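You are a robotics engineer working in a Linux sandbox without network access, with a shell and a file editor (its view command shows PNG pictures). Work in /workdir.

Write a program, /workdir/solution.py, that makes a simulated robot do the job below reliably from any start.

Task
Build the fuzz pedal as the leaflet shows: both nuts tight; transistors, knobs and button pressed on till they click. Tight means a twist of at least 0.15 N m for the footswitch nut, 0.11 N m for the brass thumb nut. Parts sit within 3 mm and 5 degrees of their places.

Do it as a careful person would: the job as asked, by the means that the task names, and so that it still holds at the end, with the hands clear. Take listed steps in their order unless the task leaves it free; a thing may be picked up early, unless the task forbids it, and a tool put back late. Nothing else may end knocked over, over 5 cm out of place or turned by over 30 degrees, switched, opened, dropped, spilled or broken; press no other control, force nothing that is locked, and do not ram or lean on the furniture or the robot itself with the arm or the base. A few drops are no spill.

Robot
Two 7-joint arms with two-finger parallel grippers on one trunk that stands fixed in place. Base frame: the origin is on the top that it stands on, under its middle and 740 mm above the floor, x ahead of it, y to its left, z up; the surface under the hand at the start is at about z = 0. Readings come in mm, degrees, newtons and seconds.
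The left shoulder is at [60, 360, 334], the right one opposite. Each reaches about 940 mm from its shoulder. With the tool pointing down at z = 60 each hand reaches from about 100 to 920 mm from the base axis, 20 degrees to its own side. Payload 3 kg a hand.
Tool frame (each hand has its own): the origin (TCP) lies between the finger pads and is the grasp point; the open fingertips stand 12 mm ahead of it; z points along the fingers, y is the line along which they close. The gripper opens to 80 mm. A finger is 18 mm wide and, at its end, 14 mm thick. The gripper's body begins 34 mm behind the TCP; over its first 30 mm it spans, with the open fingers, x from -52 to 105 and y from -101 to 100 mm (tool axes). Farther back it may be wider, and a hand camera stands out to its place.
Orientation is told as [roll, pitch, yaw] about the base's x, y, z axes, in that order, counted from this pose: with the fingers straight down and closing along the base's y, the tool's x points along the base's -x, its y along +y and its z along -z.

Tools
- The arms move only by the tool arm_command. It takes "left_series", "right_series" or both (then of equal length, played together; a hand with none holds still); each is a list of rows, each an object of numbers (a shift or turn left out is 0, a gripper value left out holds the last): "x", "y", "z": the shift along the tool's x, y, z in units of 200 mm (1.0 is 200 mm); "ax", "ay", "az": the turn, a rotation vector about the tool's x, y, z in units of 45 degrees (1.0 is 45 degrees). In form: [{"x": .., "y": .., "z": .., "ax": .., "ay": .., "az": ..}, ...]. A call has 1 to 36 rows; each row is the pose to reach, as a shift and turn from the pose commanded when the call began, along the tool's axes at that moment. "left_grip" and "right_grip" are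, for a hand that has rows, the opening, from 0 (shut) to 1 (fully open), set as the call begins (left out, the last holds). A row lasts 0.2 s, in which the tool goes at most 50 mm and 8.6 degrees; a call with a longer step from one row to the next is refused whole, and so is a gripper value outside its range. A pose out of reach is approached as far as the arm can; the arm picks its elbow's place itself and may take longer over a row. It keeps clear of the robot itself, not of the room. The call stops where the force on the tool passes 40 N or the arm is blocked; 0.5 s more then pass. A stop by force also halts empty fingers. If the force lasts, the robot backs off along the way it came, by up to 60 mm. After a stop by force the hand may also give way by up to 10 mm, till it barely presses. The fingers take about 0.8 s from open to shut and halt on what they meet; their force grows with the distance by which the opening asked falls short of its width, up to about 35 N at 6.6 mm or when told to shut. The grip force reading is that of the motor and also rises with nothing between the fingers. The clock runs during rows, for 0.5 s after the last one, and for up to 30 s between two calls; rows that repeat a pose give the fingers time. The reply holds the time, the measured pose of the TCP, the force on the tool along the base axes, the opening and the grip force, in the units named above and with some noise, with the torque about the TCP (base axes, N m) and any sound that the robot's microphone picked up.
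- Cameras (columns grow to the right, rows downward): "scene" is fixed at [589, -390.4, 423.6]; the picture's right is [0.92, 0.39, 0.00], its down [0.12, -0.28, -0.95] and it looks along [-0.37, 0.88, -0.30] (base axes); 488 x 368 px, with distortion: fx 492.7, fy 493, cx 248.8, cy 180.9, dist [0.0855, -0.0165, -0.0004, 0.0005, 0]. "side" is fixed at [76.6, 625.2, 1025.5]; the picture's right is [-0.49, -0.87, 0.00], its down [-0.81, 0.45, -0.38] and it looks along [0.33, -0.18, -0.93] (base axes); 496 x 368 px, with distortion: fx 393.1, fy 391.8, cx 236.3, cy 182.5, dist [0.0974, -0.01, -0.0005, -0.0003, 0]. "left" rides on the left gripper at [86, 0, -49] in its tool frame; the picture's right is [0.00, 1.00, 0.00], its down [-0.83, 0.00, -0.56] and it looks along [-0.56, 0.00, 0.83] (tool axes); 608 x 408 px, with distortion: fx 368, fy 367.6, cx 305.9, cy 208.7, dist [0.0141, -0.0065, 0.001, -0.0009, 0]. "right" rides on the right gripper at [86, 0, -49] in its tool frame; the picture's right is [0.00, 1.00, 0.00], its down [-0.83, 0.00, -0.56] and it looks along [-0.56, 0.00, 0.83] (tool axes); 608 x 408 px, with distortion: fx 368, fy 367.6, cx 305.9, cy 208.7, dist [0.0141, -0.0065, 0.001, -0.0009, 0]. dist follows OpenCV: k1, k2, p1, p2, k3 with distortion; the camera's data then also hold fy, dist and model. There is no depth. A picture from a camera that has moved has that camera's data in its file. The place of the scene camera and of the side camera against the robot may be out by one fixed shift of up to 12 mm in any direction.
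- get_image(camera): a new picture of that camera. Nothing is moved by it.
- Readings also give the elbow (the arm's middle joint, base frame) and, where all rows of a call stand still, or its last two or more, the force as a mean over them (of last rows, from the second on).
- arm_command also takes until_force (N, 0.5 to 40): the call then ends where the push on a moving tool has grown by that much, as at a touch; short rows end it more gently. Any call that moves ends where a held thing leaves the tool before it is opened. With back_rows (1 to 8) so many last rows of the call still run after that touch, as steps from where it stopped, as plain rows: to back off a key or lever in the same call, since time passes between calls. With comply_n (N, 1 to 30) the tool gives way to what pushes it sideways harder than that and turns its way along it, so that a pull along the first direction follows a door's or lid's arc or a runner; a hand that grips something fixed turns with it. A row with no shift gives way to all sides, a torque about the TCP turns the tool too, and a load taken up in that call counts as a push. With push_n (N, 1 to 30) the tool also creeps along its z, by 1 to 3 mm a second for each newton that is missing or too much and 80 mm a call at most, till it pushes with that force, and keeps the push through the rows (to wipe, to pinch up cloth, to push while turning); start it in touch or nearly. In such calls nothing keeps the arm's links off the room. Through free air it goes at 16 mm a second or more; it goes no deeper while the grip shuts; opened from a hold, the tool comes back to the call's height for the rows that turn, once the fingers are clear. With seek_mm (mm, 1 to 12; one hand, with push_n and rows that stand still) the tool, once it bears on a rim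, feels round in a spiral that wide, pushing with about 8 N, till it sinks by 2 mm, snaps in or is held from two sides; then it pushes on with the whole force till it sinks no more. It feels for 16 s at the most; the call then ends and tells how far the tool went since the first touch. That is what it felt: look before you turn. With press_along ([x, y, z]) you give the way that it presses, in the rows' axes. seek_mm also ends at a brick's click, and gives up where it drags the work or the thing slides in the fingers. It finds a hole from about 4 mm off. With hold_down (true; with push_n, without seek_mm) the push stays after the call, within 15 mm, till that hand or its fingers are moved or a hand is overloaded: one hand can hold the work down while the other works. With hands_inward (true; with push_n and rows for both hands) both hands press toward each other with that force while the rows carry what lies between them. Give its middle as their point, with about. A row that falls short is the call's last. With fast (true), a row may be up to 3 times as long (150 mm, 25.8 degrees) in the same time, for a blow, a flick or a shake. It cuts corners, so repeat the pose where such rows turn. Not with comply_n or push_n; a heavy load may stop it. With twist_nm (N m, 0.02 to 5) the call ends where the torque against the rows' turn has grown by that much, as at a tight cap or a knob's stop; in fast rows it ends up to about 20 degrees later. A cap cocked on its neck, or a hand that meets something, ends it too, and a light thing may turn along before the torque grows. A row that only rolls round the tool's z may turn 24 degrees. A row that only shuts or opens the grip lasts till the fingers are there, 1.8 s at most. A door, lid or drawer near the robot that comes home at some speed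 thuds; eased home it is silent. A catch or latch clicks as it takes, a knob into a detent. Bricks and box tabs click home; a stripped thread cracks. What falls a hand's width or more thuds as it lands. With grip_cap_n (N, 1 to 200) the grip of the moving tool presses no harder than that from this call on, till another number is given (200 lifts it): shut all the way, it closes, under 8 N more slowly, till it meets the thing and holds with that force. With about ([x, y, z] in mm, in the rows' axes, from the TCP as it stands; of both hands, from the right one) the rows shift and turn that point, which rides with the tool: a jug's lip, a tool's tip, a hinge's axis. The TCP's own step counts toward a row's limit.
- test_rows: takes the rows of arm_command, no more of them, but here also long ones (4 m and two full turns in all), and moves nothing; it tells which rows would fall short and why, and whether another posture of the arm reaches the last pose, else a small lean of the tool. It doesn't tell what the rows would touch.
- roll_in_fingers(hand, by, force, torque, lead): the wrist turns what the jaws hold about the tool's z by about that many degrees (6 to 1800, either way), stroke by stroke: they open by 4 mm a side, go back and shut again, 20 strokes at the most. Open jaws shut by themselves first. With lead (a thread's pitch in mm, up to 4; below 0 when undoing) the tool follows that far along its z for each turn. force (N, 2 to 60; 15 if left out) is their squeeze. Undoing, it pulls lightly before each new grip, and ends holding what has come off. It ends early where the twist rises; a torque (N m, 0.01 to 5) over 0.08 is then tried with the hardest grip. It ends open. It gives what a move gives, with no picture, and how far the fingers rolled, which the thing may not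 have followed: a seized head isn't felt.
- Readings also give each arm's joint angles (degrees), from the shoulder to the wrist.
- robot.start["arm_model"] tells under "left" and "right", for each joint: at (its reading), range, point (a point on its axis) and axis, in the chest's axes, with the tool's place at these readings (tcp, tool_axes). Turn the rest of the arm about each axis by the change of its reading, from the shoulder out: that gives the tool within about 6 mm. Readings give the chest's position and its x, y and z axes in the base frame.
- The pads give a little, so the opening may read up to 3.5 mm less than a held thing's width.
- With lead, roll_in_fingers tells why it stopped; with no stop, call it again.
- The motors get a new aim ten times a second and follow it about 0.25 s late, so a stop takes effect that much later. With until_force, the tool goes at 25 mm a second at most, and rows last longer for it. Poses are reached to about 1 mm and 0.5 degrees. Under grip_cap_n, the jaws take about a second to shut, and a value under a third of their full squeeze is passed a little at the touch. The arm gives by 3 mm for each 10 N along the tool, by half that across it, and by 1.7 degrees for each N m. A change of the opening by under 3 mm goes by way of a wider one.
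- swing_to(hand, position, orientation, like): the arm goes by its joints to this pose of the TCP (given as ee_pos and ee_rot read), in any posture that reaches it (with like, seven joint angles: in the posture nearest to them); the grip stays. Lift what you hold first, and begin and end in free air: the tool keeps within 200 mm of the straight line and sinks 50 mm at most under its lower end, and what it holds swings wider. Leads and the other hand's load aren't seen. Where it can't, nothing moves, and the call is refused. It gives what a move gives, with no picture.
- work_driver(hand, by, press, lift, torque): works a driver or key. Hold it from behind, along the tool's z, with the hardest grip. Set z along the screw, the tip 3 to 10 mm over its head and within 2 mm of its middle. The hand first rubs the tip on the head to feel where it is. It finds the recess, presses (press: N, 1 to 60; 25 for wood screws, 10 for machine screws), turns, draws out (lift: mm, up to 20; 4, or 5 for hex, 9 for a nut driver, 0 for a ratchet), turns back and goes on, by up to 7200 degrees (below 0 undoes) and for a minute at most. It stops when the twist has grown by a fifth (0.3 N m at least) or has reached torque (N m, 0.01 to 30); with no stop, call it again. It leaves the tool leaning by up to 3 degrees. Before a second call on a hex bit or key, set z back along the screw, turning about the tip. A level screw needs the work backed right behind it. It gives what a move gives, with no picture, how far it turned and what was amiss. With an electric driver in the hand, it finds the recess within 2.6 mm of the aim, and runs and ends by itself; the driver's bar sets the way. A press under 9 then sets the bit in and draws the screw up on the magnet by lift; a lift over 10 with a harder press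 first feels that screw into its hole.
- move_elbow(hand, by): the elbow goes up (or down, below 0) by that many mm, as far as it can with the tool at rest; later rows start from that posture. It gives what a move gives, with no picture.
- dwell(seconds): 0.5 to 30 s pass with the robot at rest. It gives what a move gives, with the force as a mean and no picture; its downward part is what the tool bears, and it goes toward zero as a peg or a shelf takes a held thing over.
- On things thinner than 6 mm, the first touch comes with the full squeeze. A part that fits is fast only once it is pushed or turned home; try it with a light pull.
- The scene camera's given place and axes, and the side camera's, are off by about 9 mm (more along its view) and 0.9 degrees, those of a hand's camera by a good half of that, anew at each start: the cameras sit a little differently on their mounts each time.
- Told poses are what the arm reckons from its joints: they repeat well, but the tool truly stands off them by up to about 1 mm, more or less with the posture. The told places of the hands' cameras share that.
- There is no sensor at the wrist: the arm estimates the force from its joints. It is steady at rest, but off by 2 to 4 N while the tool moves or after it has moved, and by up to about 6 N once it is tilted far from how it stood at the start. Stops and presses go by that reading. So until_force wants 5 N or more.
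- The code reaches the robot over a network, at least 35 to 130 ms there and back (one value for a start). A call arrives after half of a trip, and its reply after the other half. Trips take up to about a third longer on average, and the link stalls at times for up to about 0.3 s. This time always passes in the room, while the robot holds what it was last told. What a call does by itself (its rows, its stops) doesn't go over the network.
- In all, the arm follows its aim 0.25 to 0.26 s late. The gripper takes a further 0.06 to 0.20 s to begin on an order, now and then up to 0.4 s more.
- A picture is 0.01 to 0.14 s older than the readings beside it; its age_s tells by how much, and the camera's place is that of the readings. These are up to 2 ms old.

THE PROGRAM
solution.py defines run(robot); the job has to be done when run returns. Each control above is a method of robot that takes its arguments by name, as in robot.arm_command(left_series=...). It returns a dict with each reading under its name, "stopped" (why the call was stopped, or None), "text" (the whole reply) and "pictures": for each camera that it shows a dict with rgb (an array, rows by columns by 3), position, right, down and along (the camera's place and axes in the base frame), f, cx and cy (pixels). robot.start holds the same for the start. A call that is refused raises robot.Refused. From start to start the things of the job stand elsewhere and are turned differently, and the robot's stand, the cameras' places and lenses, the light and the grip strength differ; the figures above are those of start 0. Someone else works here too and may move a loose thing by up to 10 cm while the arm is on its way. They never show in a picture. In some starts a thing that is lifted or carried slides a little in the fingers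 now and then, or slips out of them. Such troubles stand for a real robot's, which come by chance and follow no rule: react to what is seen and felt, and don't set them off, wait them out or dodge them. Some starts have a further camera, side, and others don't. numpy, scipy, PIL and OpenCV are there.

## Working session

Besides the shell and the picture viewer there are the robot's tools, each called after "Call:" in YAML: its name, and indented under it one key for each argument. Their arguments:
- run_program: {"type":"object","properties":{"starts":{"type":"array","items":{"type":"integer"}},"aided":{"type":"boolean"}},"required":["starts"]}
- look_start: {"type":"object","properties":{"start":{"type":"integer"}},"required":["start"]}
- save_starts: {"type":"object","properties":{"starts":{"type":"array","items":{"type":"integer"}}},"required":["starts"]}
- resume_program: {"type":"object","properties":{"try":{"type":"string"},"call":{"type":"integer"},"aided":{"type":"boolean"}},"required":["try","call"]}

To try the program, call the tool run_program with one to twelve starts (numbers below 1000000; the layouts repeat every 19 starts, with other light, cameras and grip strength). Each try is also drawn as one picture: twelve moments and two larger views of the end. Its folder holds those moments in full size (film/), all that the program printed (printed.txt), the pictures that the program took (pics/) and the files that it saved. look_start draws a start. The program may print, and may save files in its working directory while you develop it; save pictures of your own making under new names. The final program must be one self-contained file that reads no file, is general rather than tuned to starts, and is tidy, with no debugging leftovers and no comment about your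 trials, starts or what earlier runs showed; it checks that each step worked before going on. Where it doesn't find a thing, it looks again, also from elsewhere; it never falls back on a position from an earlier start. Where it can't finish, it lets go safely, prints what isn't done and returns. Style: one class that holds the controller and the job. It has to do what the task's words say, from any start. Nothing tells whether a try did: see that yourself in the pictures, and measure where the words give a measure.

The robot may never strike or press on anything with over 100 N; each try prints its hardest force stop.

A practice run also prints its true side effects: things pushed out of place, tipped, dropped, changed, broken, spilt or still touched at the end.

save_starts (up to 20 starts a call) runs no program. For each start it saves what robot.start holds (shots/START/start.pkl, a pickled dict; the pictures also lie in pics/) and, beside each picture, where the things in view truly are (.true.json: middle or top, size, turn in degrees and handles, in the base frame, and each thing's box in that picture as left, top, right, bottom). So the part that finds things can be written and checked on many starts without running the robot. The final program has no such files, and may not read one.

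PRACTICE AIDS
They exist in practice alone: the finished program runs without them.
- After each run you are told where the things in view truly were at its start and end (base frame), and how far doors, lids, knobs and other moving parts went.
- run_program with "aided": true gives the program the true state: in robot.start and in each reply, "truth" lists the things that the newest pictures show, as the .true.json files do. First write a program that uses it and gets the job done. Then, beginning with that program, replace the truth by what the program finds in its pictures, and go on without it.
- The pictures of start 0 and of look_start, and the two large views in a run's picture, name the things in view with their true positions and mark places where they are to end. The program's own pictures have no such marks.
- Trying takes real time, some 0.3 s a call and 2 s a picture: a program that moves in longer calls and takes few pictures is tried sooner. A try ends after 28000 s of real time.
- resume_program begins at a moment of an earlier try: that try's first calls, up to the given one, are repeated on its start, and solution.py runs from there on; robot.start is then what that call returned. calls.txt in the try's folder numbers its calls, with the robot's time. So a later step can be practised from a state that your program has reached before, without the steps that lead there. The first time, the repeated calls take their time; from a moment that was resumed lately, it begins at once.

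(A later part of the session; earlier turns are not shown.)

```bash
cat /tmp/bash_jobs.1000/6bc39fe57fdc/stdout; cut -c1-200 /tmp/new5.txt | head -20
```

```text
1c1
< /workdir/dev/t5.py:21: RuntimeWarning: invalid value encountered in arccos | self.out.append(f'\n {t.kind} {t.pose[:2,3].round()} {heading(t.pose):.0f} -> {s[0].place[:2,3].round()} {heading(s[0].place):.0f} {arm.name} c{self.last.cost:.0f} lean {np.degrees(np.arccos(-g[2,2])):.0f} at {g[:3,3].round()}\n '); self.put(t,s[0].place)
---
> /workdir/dev/t5b.py:21: RuntimeWarning: invalid value encountered in arccos | self.out.append(f'\n {t.kind} {t.pose[:2,3].round()} {heading(t.pose):.0f} -> {s[0].place[:2,3].round()} {heading(s[0].place):.0f} {arm.name} c{self.last.cost:.0f} lean {np.degrees(np.arccos(-g[2,2])):.0f} at {g[:3,3].round()}\n '); self.put(t,s[0].place)
16c16,17
< 14 | button [496 230]-> [365 -32]Rc6 L18 | r3 | board [174 58]-> [275 28]Rc2 L0 | r3 r3 r3 r2 | spacer [142 212]-> [410 88]Rc3 L18 | r2 r3 r5 (tilt11 z226) | thumb nut [567 449]-> [410 88]Lc12 L0 | l3/260 l7/280 NOWAY | SETBACK the arm found no way | (tilt16 z278) l5 | knob [194 446]-> [395 88]Lc15 L40 | l3 r3 
---
> Setback: the arm found no way.
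> 14 | button [496 230]-> [365 -32]Rc6 L18 | r3 | board [174 58]-> [275 28]Rc2 L0 | r3 r3 r3 r2 | spacer [142 212]-> [410 88]Rc3 L18 | r2 r3 r5 (tilt11 z226) | thumb nut [567 449]-> [410 88]Lc12 L0 | l3/260 l7/280 NOWAY (tilt16 z278) l5 | knob [194 446]-> [395 88]Lc15 L40 | l3 r3 
done
22 /tmp/new5.txt
/workdir/dev/t5b.py:21: RuntimeWarning: invalid value encountered in arccos | self.out.append(f'\n {t.kind} {t.pose[:2,3].round()} {heading(t.pose):.0f} -> {s[0].place[:2,3].round()} {heading(s[0].pla
0 | base [224 680]-> [170 688]Lc6 lean nan at [-14 0 42] | l5 | board [267 398]-> [290 598]Lc9 L40 | l5 l5 | tr [296 226]-> [365 628]Lc6 L20 | l5 l4 l3 | fs [213 314]-> [305 553]Lc11 L40 | l7 (tilt18 
1 r5 r2 r3 r3 r3 | spacer [97 52]-> [380 103]Rc7 L34 | r1 | fs [495 -82]-> [200 103]Rc3 L0 | r2 r6 r3/280 (tilt29 z218) | fs nut [494 486]-> [260 88]Lc7 L18 | r4/140 r5 | knob [204 282]-> [335 73]Rc10
2 | knob [183 267]-> [350 23]Rc7 L34 | battery [438 264]-> [200 98]Rc5 L0 | r2 | board [319 403]-> [425 68]Rc5 L20 | r3 | tr [209 416]-> [380 98]Rc7 L34 | r3 | tr [496 196]-> [275 263]Rc5 L18 | r3 r2 
3 | button [195 306]-> [365 -2]Rc9 L34 | battery [435 274]-> [320 118]Rc3 L0 | r3 r4 r3 | tr [473 194]-> [335 298]Rc4 L18 | r3 r2 r2 r5 | cover [378 411]-> [320 358]Rc6 L18 | r6 r3/280 r2/280 | knob [
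4 r7 r5 r3 r3 r2 | spacer [195 294]-> [395 163]Rc6 L34 | r2 r2 r8 | thumb nut [251 396]-> [395 163]Rc4 L18 | r2/280 (tilt1 z221) r3/280 r2 r2 r2 
5 r4 r3 r2 l5 l2 l3 l2 r7 r5/280 | fs nut [199 395]-> [350 43]Rc7 L34 | r3/120 r2 l9 r3 
6 l4 l2 r4 | tr [499 -97]-> [410 43]Rc5 L18 | r3 r2 r2 r2 r6 r3/230 | fs nut [98 219]-> [320 73]Rc7 L34 | r3/280 l4 (tilt5 z223) l3 r3 
7 r5 r2 r3 r3 r2 r4 r2 r6 r3/130 | fs nut [89 228]-> [335 58]Rc10 L34 | r3/280 r2 | knob [175 314]-> [410 73]Rc14 L34 | r2 l6 
8 (tilt50 z132) | knob [116 245]-> [245 -17]Rc18 L34 | fs nut [141 195]-> [320 -32]Rc3 L0 | r3 r3 r2 r3 r2 r2 r6 r7 r3/280 r3/280 r2 r3 l9 
9 | base [362 454]-> [365 43]Rc9 L34 | r3 | board [310 127]-> [275 163]Rc3 L0 | r2 r2 r7 r2 r2 l4 r7 r2/280 | fs nut [217 359]-> [395 -62]Rc5 L18 | r2/280 r2 | knob [69 172]-> [425 -17]Rc4 L18 | r2 r2
10 | base [188 167]-> [185 163]Rc3 L0 | r3 r4 r3 r5 r2 r2 r2 r6 | thumb nut [404 458]-> [335 148]Lc5 L0 | r4/280 r5/140 r2 | knob [494 389]-> [290 88]Lc6 L18 | r3 | button [412 377]-> [215 13]Rc3 L18 
11 r5 r2 r3 | tr [41 68]-> [320 103]Rc7 L34 | r3 r6 | spacer [164 294]-> [305 88]Rc23 L34 | r2 r4 r5 (tilt9 z224) | thumb nut [442 469]-> [305 88]Lc5 L0 | r4/280 (tilt41 z195) | fs nut [318 487]-> [38
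12 r4 r4 r3 r3 r2 r2 r2 r6 | thumb nut [300 414]-> [395 118]Rc3 L18 | r2/280 (tilt29 z186) | fs nut [370 487]-> [275 103]Lc8 L18 | r4/280 r2 r3 | button [168 347]-> [260 103]Lc34 L55 | r3 
13 (tilt37 z263) | battery [168 268]-> [245 -2]Rc20 L18 | r3 r2 r3 r3 r3 r3 r2 r6 r3/260 r3/260 r2 l5 (tilt16 z102) | button [328 401]-> [305 268]Rc5 L18 | r2 
Setback: the arm found no way.
14 | button [496 230]-> [365 -32]Rc6 L18 | r3 | board [174 58]-> [275 28]Rc2 L0 | r3 r3 r3 r2 | spacer [142 212]-> [410 88]Rc3 L18 | r2 r3 r5 (tilt11 z226) | thumb nut [567 449]-> [410 88]Lc12 L0 | l3
15 r5 | board [185 264]-> [365 103]Rc5 L0 | r5 r3 r5 r2 r2 r3 r6 r2/280 r2/280 r2 | knob [233 418]-> [380 268]Rc5 L18 | r2 | button [384 455]-> [230 103]Lc7 L40 | r3 
16 | base [122 129]-> [170 118]Rc5 L0 | r3 r3 r3 r4 r2 r3 | fs [166 5]-> [245 163]Rc3 L0 | r3 | knob [428 351]-> [260 163]Rc3 L18 | thumb nut [421 408]-> [350 103]Lc4 L0 | RAKE cover Lc12 [30 40 46 -1
17 | base [289 242]-> [275 188]Rc4 L0 | cover [291 356]-> [335 368]Rc3 L0 | tr [157 294]-> [215 23]Rc22 L55 | (tilt23 z102) | battery [111 216]-> [365 113]Rc9 L18 | r2 (tilt22 z172) | board [148 551]-
```

```bash
cd /workdir; cat final/*.py > solution.py; python3 -m py_compile solution.py; cp -r final final_v1; grep -nE "trace|pickle|open\(|truth" solution.py; wc -l solution.py
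```

```text
2182 solution.py
```

Call:
run_program:
  starts: [210,211,212,213,214,215,216,217,218,219,220,221]
  aided: false

```text
start 210: the program ran to its end; ended at 1492 s after 937 calls; force stops 0; side effects: none; picture: runs/074_start210/film.png
truly, at the start (base frame, mm): pedal base middle [254.0, 181.0, 29.0], turned -105.0 degrees; pedal battery middle [425.0, 125.0, 9.0], turned 81.0 degrees; fuzz circuit board middle [414.0, 41.0, 18.0], turned 87.0 degrees; spacer middle [468.0, -38.0, 9.0], turned 107.0 degrees; spacer middle [97.0, 52.0, 9.0], turned -55.0 degrees; footswitch middle [495.0, -82.0, 25.0], turned 51.0 degrees; pedal cover middle [347.0, 280.0, 22.0], turned -88.0 degrees; transistor middle [311.0, 3.0, 8.0], turned 75.0 degrees; pedal knob middle [232.0, 332.0, 8.0], turned 67.0 degrees; transistor middle [325.0, 58.0, 8.0], turned 25.0 degrees; pedal knob middle [204.0, 282.0, 8.0], turned -14.0 degrees; footswitch nut middle [494.0, 486.0, 5.0], turned -106.0 degrees; brass thumb nut middle [355.0, 356.0, 6.0], turned -53.0 degrees; footswitch button middle [290.0, 383.0, 6.0], turned -141.0 degrees; pedal leaflet middle [622.0, 141.0, 133.0], turned -90.0 degrees; switch tip middle [436.0, -135.0, 9.0], turned -90.0 degrees
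truly, at the end (base frame, mm): pedal base middle [254.0, 182.0, 29.0], turned -105.0 degrees; pedal battery middle [284.0, 174.0, 15.0], turned -106.0 degrees; fuzz circuit board middle [282.0, 174.0, 44.0], turned -105.0 degrees; spacer middle [241.0, 185.0, 37.0], turned 123.0 degrees; spacer middle [323.0, 163.0, 37.0], turned -113.0 degrees; footswitch middle [195.0, 198.0, 43.0], turned 161.0 degrees; pedal cover middle [255.0, 183.0, 28.0], turned -105.0 degrees; transistor middle [261.0, 166.0, 36.0], turned 120.0 degrees; pedal knob middle [288.0, 158.0, 59.0], turned 128.0 degrees; transistor middle [268.0, 192.0, 36.0], turned 49.0 degrees; pedal knob middle [295.0, 186.0, 59.0], turned -28.0 degrees; footswitch nut middle [195.0, 198.0, 53.0], turned 138.0 degrees; brass thumb nut middle [322.0, 163.0, 54.0], turned -83.0 degrees; footswitch button middle [195.0, 198.0, 67.0], turned 158.0 degrees
Fitted the battery.
Fitted the board.
Fitted the transistor.
Fitted the transistor.
Fitted the spacer.
Fitted the spacer.
Fitted the footswitch.
Fitted the cover.
Fitted the thumb nut.
Setback: the cover is not where it was.
Fitted the footswitch nut.
Fitted the knob.
Fitted the knob.
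Fitted the button.

start 211: the program ran to its end; ended at 1527 s after 973 calls; force stops 0; side effects: none; picture: runs/074_start211/film.png
truly, at the start (base frame, mm): pedal base middle [313.0, 183.0, 29.0], turned -86.0 degrees; pedal battery middle [437.0, 264.0, 9.0], turned 89.0 degrees; fuzz circuit board middle [319.0, 404.0, 18.0], turned -67.0 degrees; spacer middle [266.0, 48.0, 9.0], turned -40.0 degrees; spacer middle [477.0, 160.0, 9.0], turned -134.0 degrees; footswitch middle [331.0, 304.0, 25.0], turned 2.0 degrees; pedal cover middle [459.0, 393.0, 22.0], turned 177.0 degrees; transistor middle [209.0, 416.0, 8.0], turned 64.0 degrees; pedal knob middle [135.0, 436.0, 8.0], turned -178.0 degrees; transistor middle [496.0, 196.0, 8.0], turned 79.0 degrees; pedal knob middle [183.0, 267.0, 8.0], turned -23.0 degrees; footswitch nut middle [444.0, 526.0, 5.0], turned 117.0 degrees; brass thumb nut middle [303.0, 545.0, 6.0], turned 101.0 degrees; footswitch button middle [349.0, 531.0, 6.0], turned 172.0 degrees; pedal leaflet middle [620.0, 270.0, 133.0], turned -90.0 degrees; switch tip middle [436.0, -35.0, 9.0], turned -90.0 degrees
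truly, at the end (base frame, mm): pedal base middle [313.0, 182.0, 29.0], turned -86.0 degrees; pedal battery middle [342.0, 184.0, 15.0], turned -86.0 degrees; fuzz circuit board middle [340.0, 184.0, 44.0], turned -86.0 degrees; spacer middle [298.0, 182.0, 37.0], turned 39.0 degrees; spacer middle [382.0, 187.0, 37.0], turned -132.0 degrees; footswitch middle [251.0, 178.0, 43.0], turned 0.0 degrees; pedal cover middle [313.0, 182.0, 28.0], turned -86.0 degrees; transistor middle [323.0, 169.0, 36.0], turned 53.0 degrees; pedal knob middle [349.0, 199.0, 59.0], turned 36.0 degrees; transistor middle [321.0, 196.0, 36.0], turned 99.0 degrees; pedal knob middle [351.0, 170.0, 59.0], turned -110.0 degrees; footswitch nut middle [251.0, 178.0, 53.0], turned 70.0 degrees; brass thumb nut middle [383.0, 187.0, 54.0], turned -57.0 degrees; footswitch button middle [251.0, 178.0, 67.0], turned -153.0 degrees
Fitted the battery.
Setback: the board is not where it was.
Fitted the board.
Fitted the transistor.
Fitted the transistor.
Fitted the spacer.
Fitted the spacer.
Fitted the footswitch.
Fitted the cover.
Fitted the thumb nut.
Fitted the footswitch nut.
Fitted the knob.
Fitted the knob.
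Fitted the button.

start 212: the program ran to its end; ended at 1076 s after 669 calls; force stops 0; side effects: none; picture: runs/074_start212/film.png
truly, at the start (base frame, mm): pedal base middle [286.0, 208.0, 29.0], turned 92.0 degrees; pedal battery middle [435.0, 274.0, 9.0], turned 29.0 degrees; fuzz circuit board middle [233.0, -33.0, 18.0], turned -178.0 degrees; spacer middle [384.0, 61.0, 9.0], turned -169.0 degrees; spacer middle [409.0, 177.0, 9.0], turned 39.0 degrees; footswitch middle [482.0, -78.0, 25.0], turned -169.0 degrees; pedal cover middle [378.0, 412.0, 22.0], turned -155.0 degrees; transistor middle [299.0, 20.0, 8.0], turned -33.0 degrees; pedal knob middle [248.0, 457.0, 8.0], turned 6.0 degrees; transistor middle [473.0, 194.0, 8.0], turned -154.0 degrees; pedal knob middle [97.0, 189.0, 8.0], turned 20.0 degrees; footswitch nut middle [409.0, 129.0, 5.0], turned -113.0 degrees; brass thumb nut middle [438.0, 219.0, 6.0], turned 35.0 degrees; footswitch button middle [195.0, 306.0, 6.0], turned -13.0 degrees; pedal leaflet middle [601.0, 221.0, 133.0], turned -88.0 degrees; switch tip middle [436.0, -135.0, 9.0], turned -90.0 degrees
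truly, at the end (base frame, mm): pedal base middle [285.0, 209.0, 29.0], turned 92.0 degrees; pedal battery middle [256.0, 208.0, 15.0], turned 92.0 degrees; fuzz circuit board middle [257.0, 209.0, 44.0], turned 92.0 degrees; spacer middle [299.0, 209.0, 37.0], turned 148.0 degrees; spacer middle [215.0, 207.0, 37.0], turned 70.0 degrees; footswitch middle [347.0, 211.0, 43.0], turned 178.0 degrees; pedal cover middle [285.0, 209.0, 28.0], turned 92.0 degrees; transistor middle [275.0, 195.0, 36.0], turned -16.0 degrees; pedal knob middle [246.0, 223.0, 59.0], turned 23.0 degrees; transistor middle [274.0, 223.0, 36.0], turned -137.0 degrees; pedal knob middle [247.0, 194.0, 59.0], turned -145.0 degrees; footswitch nut middle [347.0, 211.0, 53.0], turned -143.0 degrees; brass thumb nut middle [215.0, 206.0, 54.0], turned 102.0 degrees; footswitch button middle [347.0, 211.0, 67.0], turned 33.0 degrees
Fitted the battery.
Fitted the board.
Fitted the transistor.
Fitted the transistor.
Fitted the spacer.
Fitted the spacer.
Fitted the footswitch.
Fitted the cover.
Fitted the thumb nut.
Fitted the footswitch nut.
Fitted the knob.
Fitted the knob.
Fitted the button.

start 213: the program ran to its end; ended at 1147 s after 717 calls; force stops 0; side effects: none; picture: runs/074_start213/film.png
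truly, at the start (base frame, mm): pedal base middle [308.0, 112.0, 29.0], turned 2.0 degrees; pedal battery middle [184.0, 65.0, 9.0], turned -151.0 degrees; fuzz circuit board middle [445.0, 1.0, 18.0], turned 89.0 degrees; spacer middle [195.0, 294.0, 9.0], turned -19.0 degrees; spacer middle [359.0, 231.0, 9.0], turned -111.0 degrees; footswitch middle [408.0, -91.0, 25.0], turned 74.0 degrees; pedal cover middle [443.0, 371.0, 22.0], turned -3.0 degrees; transistor middle [405.0, 179.0, 8.0], turned -7.0 degrees; pedal knob middle [423.0, 225.0, 8.0], turned -41.0 degrees; transistor middle [465.0, 69.0, 8.0], turned 179.0 degrees; pedal knob middle [161.0, 133.0, 8.0], turned 50.0 degrees; footswitch nut middle [259.0, 334.0, 5.0], turned 104.0 degrees; brass thumb nut middle [251.0, 396.0, 6.0], turned 84.0 degrees; footswitch button middle [306.0, 268.0, 6.0], turned -47.0 degrees; pedal leaflet middle [617.0, 96.0, 133.0], turned -90.0 degrees; switch tip middle [436.0, -135.0, 9.0], turned -90.0 degrees
truly, at the end (base frame, mm): pedal base middle [308.0, 114.0, 29.0], turned 1.0 degrees; pedal battery middle [307.0, 144.0, 15.0], turned 1.0 degrees; fuzz circuit board middle [308.0, 141.0, 44.0], turned 1.0 degrees; spacer middle [307.0, 184.0, 37.0], turned 31.0 degrees; spacer middle [308.0, 100.0, 37.0], turned -23.0 degrees; footswitch middle [309.0, 52.0, 43.0], turned 89.0 degrees; pedal cover middle [308.0, 114.0, 28.0], turned 1.0 degrees; pedal knob middle [322.0, 152.0, 59.0], turned -100.0 degrees; pedal knob middle [293.0, 151.0, 59.0], turned 60.0 degrees; footswitch nut middle [309.0, 52.0, 53.0], turned -31.0 degrees; brass thumb nut middle [306.0, 184.0, 54.0], turned 90.0 degrees; footswitch button middle [309.0, 52.0, 67.0], turned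 -61.0 degrees
Fitted the battery.
Setback: the board has slid in the fingers.
Fitted the board.
Fitted the transistor.
Fitted the transistor.
Fitted the spacer.
Fitted the spacer.
Fitted the footswitch.
Setback: the cover slipped out of the fingers.
Fitted the cover.
Fitted the thumb nut.
Setback: the footswitch nut has slid in the fingers.
Fitted the footswitch nut.
Fitted the knob.
Fitted the knob.
Fitted the button.

start 214: the program ran to its end; ended at 1863 s after 1182 calls; force stops 2, the hardest at 40 N; side effects: none; picture: runs/074_start214/film.png
truly, at the start (base frame, mm): pedal base middle [412.0, 138.0, 29.0], turned 88.0 degrees; pedal battery middle [348.0, -1.0, 9.0], turned 138.0 degrees; fuzz circuit board middle [272.0, 291.0, 18.0], turned -84.0 degrees; spacer middle [261.0, -67.0, 9.0], turned 73.0 degrees; spacer middle [289.0, -36.0, 9.0], turned 76.0 degrees; footswitch middle [436.0, -5.0, 25.0], turned -68.0 degrees; pedal cover middle [118.0, 158.0, 22.0], turned -158.0 degrees; transistor middle [196.0, -110.0, 8.0], turned -47.0 degrees; pedal knob middle [372.0, 377.0, 8.0], turned -75.0 degrees; transistor middle [253.0, 186.0, 8.0], turned -79.0 degrees; pedal knob middle [296.0, 237.0, 8.0], turned -95.0 degrees; footswitch nut middle [199.0, 395.0, 5.0], turned 165.0 degrees; brass thumb nut middle [452.0, 246.0, 6.0], turned -81.0 degrees; footswitch button middle [210.0, 172.0, 6.0], turned 40.0 degrees; pedal leaflet middle [620.0, 170.0, 133.0], turned -90.0 degrees; switch tip middle [436.0, -135.0, 9.0], turned -90.0 degrees
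truly, at the end (base frame, mm): pedal base middle [412.0, 141.0, 29.0], turned 86.0 degrees; pedal battery middle [381.0, 144.0, 15.0], turned 86.0 degrees; fuzz circuit board middle [383.0, 143.0, 44.0], turned 87.0 degrees; spacer middle [341.0, 145.0, 37.0], turned 130.0 degrees; spacer middle [425.0, 140.0, 37.0], turned -159.0 degrees; footswitch middle [473.0, 137.0, 43.0], turned -95.0 degrees; pedal cover middle [411.0, 141.0, 28.0], turned 86.0 degrees; transistor middle [400.0, 129.0, 36.0], turned -80.0 degrees; pedal knob middle [374.0, 158.0, 59.0], turned -48.0 degrees; transistor middle [402.0, 156.0, 36.0], turned 42.0 degrees; pedal knob middle [372.0, 129.0, 59.0], turned -98.0 degrees; footswitch nut middle [473.0, 137.0, 53.0], turned -105.0 degrees; brass thumb nut middle [342.0, 146.0, 54.0], turned 145.0 degrees; footswitch button middle [473.0, 137.0, 67.0], turned 6.0 degrees
Fitted the battery.
Fitted the board.
Setback: the transistor slipped out of the fingers.
Fitted the transistor.
Setback: the transistor did not click.
Setback: the transistor did not click.
Setback: the fingers did not close on the transistor.
Setback: the transistor did not click.
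Setback: the transistor did not click.
Setback: the fingers did not close on the transistor.
Setback: the transistor did not click.
Setback: the transistor did not click.
Fitted the transistor.
Fitted the spacer.
Fitted the spacer.
Fitted the footswitch.
Fitted the cover.
Setback: the thumb nut slipped out of the fingers.
Setback: the thumb nut slipped out of the fingers.
Fitted the thumb nut.
Fitted the footswitch nut.
Fitted the knob.
Fitted the knob.
Fitted the button.

start 215: the program ran to its end; ended at 1475 s after 923 calls; force stops 0; side effects: none; picture: runs/074_start215/film.png
truly, at the start (base frame, mm): pedal base middle [377.0, 162.0, 29.0], turned -90.0 degrees; pedal battery middle [207.0, -59.0, 9.0], turned -83.0 degrees; fuzz circuit board middle [349.0, 15.0, 18.0], turned -91.0 degrees; spacer middle [463.0, -8.0, 9.0], turned -123.0 degrees; spacer middle [249.0, 10.0, 9.0], turned -49.0 degrees; footswitch middle [253.0, 59.0, 25.0], turned -68.0 degrees; pedal cover middle [317.0, 328.0, 22.0], turned -92.0 degrees; transistor middle [242.0, 116.0, 8.0], turned 132.0 degrees; pedal knob middle [404.0, 414.0, 8.0], turned 87.0 degrees; transistor middle [499.0, -97.0, 8.0], turned -101.0 degrees; pedal knob middle [448.0, 445.0, 8.0], turned 88.0 degrees; footswitch nut middle [98.0, 218.0, 5.0], turned 169.0 degrees; brass thumb nut middle [398.0, 258.0, 6.0], turned -34.0 degrees; footswitch button middle [243.0, 243.0, 6.0], turned 167.0 degrees; pedal leaflet middle [609.0, 150.0, 133.0], turned -86.0 degrees; switch tip middle [436.0, -135.0, 9.0], turned -90.0 degrees
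truly, at the end (base frame, mm): pedal base middle [383.0, 92.0, 29.0], turned -96.0 degrees; pedal battery middle [414.0, 89.0, 15.0], turned -96.0 degrees; fuzz circuit board middle [411.0, 89.0, 44.0], turned -95.0 degrees; spacer middle [453.0, 85.0, 37.0], turned -134.0 degrees; spacer middle [369.0, 93.0, 37.0], turned -131.0 degrees; footswitch middle [322.0, 98.0, 43.0], turned -99.0 degrees; pedal cover middle [384.0, 92.0, 28.0], turned -96.0 degrees; transistor middle [395.0, 104.0, 36.0], turned 97.0 degrees; pedal knob middle [420.0, 73.0, 59.0], turned 97.0 degrees; pedal knob middle [423.0, 102.0, 59.0], turned -37.0 degrees; footswitch nut middle [322.0, 98.0, 53.0], turned 83.0 degrees; brass thumb nut middle [453.0, 85.0, 54.0], turned -155.0 degrees; footswitch button middle [322.0, 98.0, 67.0], turned 145.0 degrees
Setback: the base is not where it was.
Fitted the battery.
Fitted the board.
Fitted the transistor.
Setback: the transistor slipped out of the fingers.
Fitted the transistor.
Fitted the spacer.
Fitted the spacer.
Fitted the footswitch.
Fitted the cover.
Fitted the thumb nut.
Fitted the footswitch nut.
Fitted the knob.
Fitted the knob.
Fitted the button.

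start 216: the program ran to its end; ended at 1176 s after 748 calls; force stops 0; side effects: none; picture: runs/074_start216/film.png
truly, at the start (base frame, mm): pedal base middle [396.0, 163.0, 29.0], turned -75.0 degrees; pedal battery middle [237.0, 137.0, 9.0], turned -152.0 degrees; fuzz circuit board middle [250.0, 36.0, 18.0], turned -88.0 degrees; spacer middle [337.0, -62.0, 9.0], turned -91.0 degrees; spacer middle [150.0, -6.0, 9.0], turned 130.0 degrees; footswitch middle [455.0, 50.0, 25.0], turned 74.0 degrees; pedal cover middle [347.0, 288.0, 22.0], turned 84.0 degrees; transistor middle [229.0, 264.0, 8.0], turned -97.0 degrees; pedal knob middle [258.0, 198.0, 8.0], turned 38.0 degrees; transistor middle [330.0, 28.0, 8.0], turned -139.0 degrees; pedal knob middle [175.0, 314.0, 8.0], turned -80.0 degrees; footswitch nut middle [89.0, 228.0, 5.0], turned 80.0 degrees; brass thumb nut middle [372.0, 363.0, 6.0], turned -13.0 degrees; footswitch button middle [436.0, 357.0, 6.0], turned 138.0 degrees; pedal leaflet middle [613.0, 176.0, 133.0], turned -89.0 degrees; switch tip middle [436.0, -135.0, 9.0], turned -90.0 degrees
truly, at the end (base frame, mm): pedal base middle [397.0, 164.0, 29.0], turned -75.0 degrees; pedal battery middle [427.0, 172.0, 15.0], turned -75.0 degrees; fuzz circuit board middle [425.0, 172.0, 44.0], turned -76.0 degrees; spacer middle [384.0, 161.0, 37.0], turned -168.0 degrees; spacer middle [465.0, 182.0, 37.0], turned 0.0 degrees; footswitch middle [338.0, 149.0, 43.0], turned 103.0 degrees; pedal cover middle [398.0, 165.0, 28.0], turned -75.0 degrees; transistor middle [411.0, 154.0, 36.0], turned -131.0 degrees; pedal knob middle [438.0, 160.0, 59.0], turned -67.0 degrees; transistor middle [404.0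, 181.0, 36.0], turned -141.0 degrees; pedal knob middle [431.0, 188.0, 59.0], turned -126.0 degrees; footswitch nut middle [338.0, 149.0, 53.0], turned 102.0 degrees; brass thumb nut middle [465.0, 182.0, 54.0], turned 174.0 degrees; footswitch button middle [338.0, 149.0, 67.0], turned 93.0 degrees
Fitted the battery.
Fitted the board.
Fitted the transistor.
Fitted the transistor.
Fitted the spacer.
Fitted the spacer.
Fitted the footswitch.
Fitted the cover.
Fitted the thumb nut.
Setback: the footswitch nut is not where it was.
Fitted the footswitch nut.
Fitted the knob.
Fitted the knob.
Fitted the button.

start 217: the program ran to its end; ended at 1480 s after 909 calls; force stops 0; side effects: none; picture: runs/074_start217/film.png
truly, at the start (base frame, mm): pedal base middle [266.0, 181.0, 29.0], turned 85.0 degrees; pedal battery middle [410.0, 64.0, 9.0], turned -116.0 degrees; fuzz circuit board middle [432.0, 147.0, 18.0], turned -71.0 degrees; spacer middle [433.0, -70.0, 9.0], turned -94.0 degrees; spacer middle [318.0, 32.0, 9.0], turned -98.0 degrees; footswitch middle [240.0, -95.0, 25.0], turned -165.0 degrees; pedal cover middle [317.0, 283.0, 22.0], turned -95.0 degrees; transistor middle [249.0, 53.0, 8.0], turned 118.0 degrees; pedal knob middle [116.0, 245.0, 8.0], turned -166.0 degrees; transistor middle [385.0, 14.0, 8.0], turned 73.0 degrees; pedal knob middle [454.0, 317.0, 8.0], turned -95.0 degrees; footswitch nut middle [141.0, 195.0, 5.0], turned 77.0 degrees; footswitch button middle [384.0, 396.0, 6.0], turned 155.0 degrees; pedal leaflet middle [611.0, 180.0, 133.0], turned -90.0 degrees; switch tip middle [436.0, -135.0, 9.0], turned -90.0 degrees; black pickup middle [396.0, -205.0, 16.0], turned -94.0 degrees
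truly, at the end (base frame, mm): pedal base middle [274.0, 149.0, 29.0], turned 24.0 degrees; pedal battery middle [263.0, 178.0, 15.0], turned 24.0 degrees; fuzz circuit board middle [264.0, 175.0, 44.0], turned 24.0 degrees; spacer middle [247.0, 214.0, 37.0], turned -9.0 degrees; spacer middle [280.0, 137.0, 37.0], turned -104.0 degrees; footswitch middle [299.0, 93.0, 43.0], turned -160.0 degrees; pedal cover middle [274.0, 150.0, 28.0], turned 23.0 degrees; transistor middle [283.0, 165.0, 36.0], turned 156.0 degrees; pedal knob middle [246.0, 179.0, 59.0], turned 172.0 degrees; transistor middle [258.0, 154.0, 36.0], turned 97.0 degrees; pedal knob middle [273.0, 191.0, 59.0], turned -102.0 degrees; footswitch nut middle [299.0, 93.0, 53.0], turned 25.0 degrees; footswitch button middle [299.0, 93.0, 67.0], turned 88.0 degrees
Fitted the battery.
Fitted the board.
Fitted the transistor.
Fitted the transistor.
Fitted the spacer.
Fitted the spacer.
Fitted the footswitch.
Fitted the cover.
Fitted the thumb nut.
Fitted the footswitch nut.
Fitted the knob.
Fitted the knob.
Fitted the button.

start 218: the program ran to its end; ended at 504 s after 294 calls; force stops 0; side effects: gt knob0 was pushed out of place; picture: runs/074_start218/film.png
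truly, at the start (base frame, mm): pedal base middle [362.0, 454.0, 29.0], turned -67.0 degrees; pedal battery middle [421.0, -17.0, 9.0], turned -100.0 degrees; fuzz circuit board middle [310.0, 127.0, 18.0], turned 178.0 degrees; spacer middle [191.0, 178.0, 9.0], turned -89.0 degrees; spacer middle [257.0, 31.0, 9.0], turned -170.0 degrees; footswitch middle [206.0, -71.0, 25.0], turned 48.0 degrees; pedal cover middle [356.0, 280.0, 22.0], turned -112.0 degrees; transistor middle [231.0, 86.0, 8.0], turned 46.0 degrees; pedal knob middle [363.0, 187.0, 8.0], turned -111.0 degrees; transistor middle [489.0, 254.0, 8.0], turned 174.0 degrees; pedal knob middle [69.0, 172.0, 8.0], turned -100.0 degrees; footswitch nut middle [217.0, 359.0, 5.0], turned 43.0 degrees; brass thumb nut middle [238.0, 218.0, 6.0], turned -170.0 degrees; footswitch button middle [415.0, 166.0, 6.0], turned 95.0 degrees; pedal leaflet middle [620.0, 240.0, 133.0], turned -89.0 degrees; switch tip middle [436.0, -135.0, 9.0], turned -90.0 degrees
truly, at the end (base frame, mm): pedal base middle [335.0, -12.0, 29.0], turned -37.0 degrees; pedal battery middle [353.0, 13.0, 15.0], turned -36.0 degrees; fuzz circuit board middle [352.0, 9.0, 44.0], turned -37.0 degrees; spacer middle [377.0, 44.0, 37.0], turned -126.0 degrees; spacer middle [327.0, -24.0, 37.0], turned -132.0 degrees; footswitch middle [215.0, -106.0, 10.0], turned -79.0 degrees; pedal cover middle [356.0, 280.0, 22.0], turned -112.0 degrees; transistor middle [352.0, -13.0, 36.0], turned 114.0 degrees; pedal knob middle [363.0, 187.0, 8.0], turned -111.0 degrees; transistor middle [330.0, 3.0, 36.0], turned 108.0 degrees; pedal knob middle [69.0, 172.0, 8.0], turned -100.0 degrees; footswitch nut middle [217.0, 359.0, 5.0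], turned 43.0 degrees; brass thumb nut middle [238.0, 218.0, 6.0], turned -170.0 degrees; footswitch button middle [415.0, 166.0, 6.0], turned 95.0 degrees
Setback: the base is not where it was.
Setback: the battery did not go in.
Setback: the battery slipped out of the fingers.
Fitted the battery.
Fitted the board.
Fitted the transistor.
Fitted the transistor.
Fitted the spacer.
Fitted the spacer.
Setback: the footswitch slipped out of the fingers.
Setback: there is no room to turn the footswitch over.
Setback: there is no room to turn the footswitch over.
Setback: there is no room to turn the footswitch over.
Setback: there is no room to turn the footswitch over.
Setback: there is no room to turn the footswitch over.
Setback: there is no room to turn the footswitch over.
Setback: there is no room to turn the footswitch over.
Not done: footswitch, cover, thumb nut, footswitch nut, knob, knob, button.

start 219: the program ran to its end; ended at 1442 s after 894 calls; force stops 0; side effects: none; picture: runs/074_start219/film.png
truly, at the start (base frame, mm): pedal base middle [188.0, 167.0, 29.0], turned -115.0 degrees; pedal battery middle [302.0, -40.0, 9.0], turned 118.0 degrees; fuzz circuit board middle [443.0, 4.0, 18.0], turned -50.0 degrees; spacer middle [384.0, -87.0, 9.0], turned 98.0 degrees; spacer middle [360.0, 144.0, 9.0], turned -111.0 degrees; footswitch middle [421.0, 108.0, 25.0], turned 137.0 degrees; pedal cover middle [417.0, 287.0, 22.0], turned 112.0 degrees; transistor middle [430.0, 161.0, 8.0], turned -14.0 degrees; pedal knob middle [232.0, 42.0, 8.0], turned 179.0 degrees; transistor middle [196.0, -50.0, 8.0], turned 60.0 degrees; pedal knob middle [494.0, 390.0, 8.0], turned 158.0 degrees; footswitch nut middle [234.0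, 340.0, 5.0], turned 99.0 degrees; brass thumb nut middle [404.0, 458.0, 6.0], turned -108.0 degrees; footswitch button middle [412.0, 377.0, 6.0], turned 58.0 degrees; pedal leaflet middle [623.0, 183.0, 133.0], turned -90.0 degrees; switch tip middle [436.0, -135.0, 9.0], turned -90.0 degrees
truly, at the end (base frame, mm): pedal base middle [184.0, 165.0, 29.0], turned -87.0 degrees; pedal battery middle [214.0, 167.0, 15.0], turned -87.0 degrees; fuzz circuit board middle [212.0, 167.0, 44.0], turned -87.0 degrees; spacer middle [254.0, 169.0, 37.0], turned 178.0 degrees; spacer middle [171.0, 164.0, 37.0], turned -47.0 degrees; footswitch middle [122.0, 162.0, 43.0], turned 93.0 degrees; pedal cover middle [184.0, 166.0, 28.0], turned -87.0 degrees; transistor middle [194.0, 180.0, 36.0], turned 108.0 degrees; pedal knob middle [222.0, 182.0, 59.0], turned -177.0 degrees; transistor middle [195.0, 153.0, 36.0], turned 33.0 degrees; pedal knob middle [223.0, 153.0, 59.0], turned -47.0 degrees; footswitch nut middle [122.0, 162.0, 53.0], turned 17.0 degrees; brass thumb nut middle [254.0, 169.0, 54.0], turned 88.0 degrees; footswitch button middle [122.0, 162.0, 67.0], turned -119.0 degrees
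Setback: the battery slipped out of the fingers.
Fitted the battery.
Fitted the board.
Fitted the transistor.
Fitted the transistor.
Fitted the spacer.
Fitted the spacer.
Fitted the footswitch.
Setback: the cover slipped out of the fingers.
Fitted the cover.
Fitted the thumb nut.
Fitted the footswitch nut.
Fitted the knob.
Fitted the knob.
Fitted the button.

start 220: the program ran to its end; ended at 1867 s after 1162 calls; force stops 0; side effects: none; picture: runs/074_start220/film.png
truly, at the start (base frame, mm): pedal base middle [321.0, 184.0, 29.0], turned 97.0 degrees; pedal battery middle [421.0, 23.0, 9.0], turned -12.0 degrees; fuzz circuit board middle [291.0, 3.0, 18.0], turned -88.0 degrees; spacer middle [235.0, -96.0, 9.0], turned 41.0 degrees; spacer middle [164.0, 294.0, 9.0], turned 160.0 degrees; footswitch middle [467.0, 87.0, 25.0], turned 3.0 degrees; pedal cover middle [357.0, 362.0, 22.0], turned -21.0 degrees; transistor middle [41.0, 68.0, 8.0], turned 1.0 degrees; pedal knob middle [240.0, 258.0, 8.0], turned -5.0 degrees; transistor middle [190.0, 9.0, 8.0], turned 19.0 degrees; pedal knob middle [484.0, 127.0, 8.0], turned -48.0 degrees; footswitch nut middle [318.0, 487.0, 5.0], turned -89.0 degrees; brass thumb nut middle [441.0, 469.0, 6.0], turned -27.0 degrees; footswitch button middle [209.0, 374.0, 6.0], turned -99.0 degrees; pedal leaflet middle [612.0, 170.0, 133.0], turned -90.0 degrees; switch tip middle [436.0, -135.0, 9.0], turned -90.0 degrees
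truly, at the end (base frame, mm): pedal base middle [278.0, 161.0, 29.0], turned 97.0 degrees; pedal battery middle [248.0, 158.0, 15.0], turned 97.0 degrees; fuzz circuit board middle [251.0, 157.0, 44.0], turned 97.0 degrees; spacer middle [292.0, 162.0, 37.0], turned 156.0 degrees; spacer middle [209.0, 152.0, 37.0], turned 95.0 degrees; footswitch middle [339.0, 168.0, 43.0], turned 3.0 degrees; pedal cover middle [278.0, 161.0, 28.0], turned 97.0 degrees; transistor middle [267.0, 172.0, 36.0], turned -82.0 degrees; pedal knob middle [242.0, 141.0, 59.0], turned -54.0 degrees; transistor middle [270.0, 146.0, 36.0], turned 10.0 degrees; pedal knob middle [239.0, 170.0, 59.0], turned -167.0 degrees; footswitch nut middle [339.0, 168.0, 53.0], turned 158.0 degrees; brass thumb nut middle [208.0, 152.0, 54.0], turned -27.0 degrees; footswitch button middle [339.0, 168.0, 67.0], turned -136.0 degrees
Setback: the knob slipped out of the fingers.
Fitted the battery.
Fitted the board.
Fitted the transistor.
Fitted the transistor.
Setback: the arm found no way.
Setback: the arm found no way.
Fitted the spacer.
Fitted the spacer.
Fitted the footswitch.
Fitted the cover.
Fitted the thumb nut.
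Fitted the footswitch nut.
Setback: the knob is not where it was.
Fitted the knob.
Setback: the knob slipped out of the fingers.
Setback: the knob is not where it was.
Setback: there is no room to turn the knob over.
Setback: the knob does not rest as it seemed.
Setback: the knob does not rest as it seemed.
Setback: the knob is not where it was.
Fitted the knob.
Fitted the button.

start 221: the program ran to its end; ended at 1385 s after 837 calls; force stops 0; side effects: none; picture: runs/074_start221/film.png
truly, at the start (base frame, mm): pedal base middle [321.0, 201.0, 29.0], turned -84.0 degrees; pedal battery middle [326.0, 108.0, 9.0], turned 152.0 degrees; fuzz circuit board middle [179.0, -20.0, 18.0], turned -105.0 degrees; spacer middle [294.0, 14.0, 9.0], turned -12.0 degrees; spacer middle [401.0, 100.0, 9.0], turned -101.0 degrees; footswitch middle [138.0, 162.0, 25.0], turned -149.0 degrees; pedal cover middle [378.0, 338.0, 22.0], turned -101.0 degrees; transistor middle [454.0, 96.0, 8.0], turned 84.0 degrees; pedal knob middle [226.0, 61.0, 8.0], turned -114.0 degrees; transistor middle [303.0, -33.0, 8.0], turned -130.0 degrees; pedal knob middle [454.0, 151.0, 8.0], turned -112.0 degrees; footswitch nut middle [371.0, 487.0, 5.0], turned 170.0 degrees; brass thumb nut middle [300.0, 414.0, 6.0], turned -75.0 degrees; footswitch button middle [168.0, 347.0, 6.0], turned -76.0 degrees; pedal leaflet middle [608.0, 166.0, 133.0], turned -93.0 degrees; switch tip middle [436.0, -135.0, 9.0], turned -90.0 degrees
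truly, at the end (base frame, mm): pedal base middle [322.0, 203.0, 29.0], turned -86.0 degrees; pedal battery middle [352.0, 205.0, 15.0], turned -86.0 degrees; fuzz circuit board middle [349.0, 204.0, 44.0], turned -86.0 degrees; spacer middle [392.0, 207.0, 37.0], turned -9.0 degrees; spacer middle [308.0, 201.0, 37.0], turned -67.0 degrees; footswitch middle [260.0, 199.0, 43.0], turned -178.0 degrees; pedal cover middle [323.0, 203.0, 28.0], turned -87.0 degrees; transistor middle [333.0, 189.0, 36.0], turned 58.0 degrees; pedal knob middle [359.0, 219.0, 59.0], turned 158.0 degrees; transistor middle [331.0, 216.0, 36.0], turned -66.0 degrees; pedal knob middle [361.0, 190.0, 59.0], turned -49.0 degrees; footswitch nut middle [260.0, 199.0, 53.0], turned -51.0 degrees; brass thumb nut middle [392.0, 207.0, 54.0], turned -104.0 degrees; footswitch button middle [260.0, 199.0, 67.0], turned -149.0 degrees
Fitted the battery.
Fitted the board.
Fitted the transistor.
Fitted the transistor.
Fitted the spacer.
Fitted the spacer.
Fitted the footswitch.
Fitted the cover.
Setback: the fingers met something on the way to the button.
Setback: the fingers met something on the way to the button.
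Fitted the thumb nut.
Fitted the footswitch nut.
Fitted the knob.
Fitted the knob.
Fitted the button.
```

```bash
cd /workdir; ls runs | tail -15; ls runs/074_start218; cat runs/074_start218/printed.txt; cmp solution.py <(cat final/*.py) && echo same
```

```text
073_start206
073_start207
073_start208
074_start210
074_start211
074_start212
074_start213
074_start214
074_start215
074_start216
074_start217
074_start218
074_start219
074_start220
074_start221
calls.txt
film
film.png
pics
printed.txt
solution.py
Setback: the base is not where it was.
Setback: the battery did not go in.
Setback: the battery slipped out of the fingers.
Fitted the battery.
Fitted the board.
Fitted the transistor.
Fitted the transistor.
Fitted the spacer.
Fitted the spacer.
Setback: the footswitch slipped out of the fingers.
Setback: there is no room to turn the footswitch over.
Setback: there is no room to turn the footswitch over.
Setback: there is no room to turn the footswitch over.
Setback: there is no room to turn the footswitch over.
Setback: there is no room to turn the footswitch over.
Setback: there is no room to turn the footswitch over.
Setback: there is no room to turn the footswitch over.
Not done: footswitch, cover, thumb nut, footswitch nut, knob, knob, button.
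same
```

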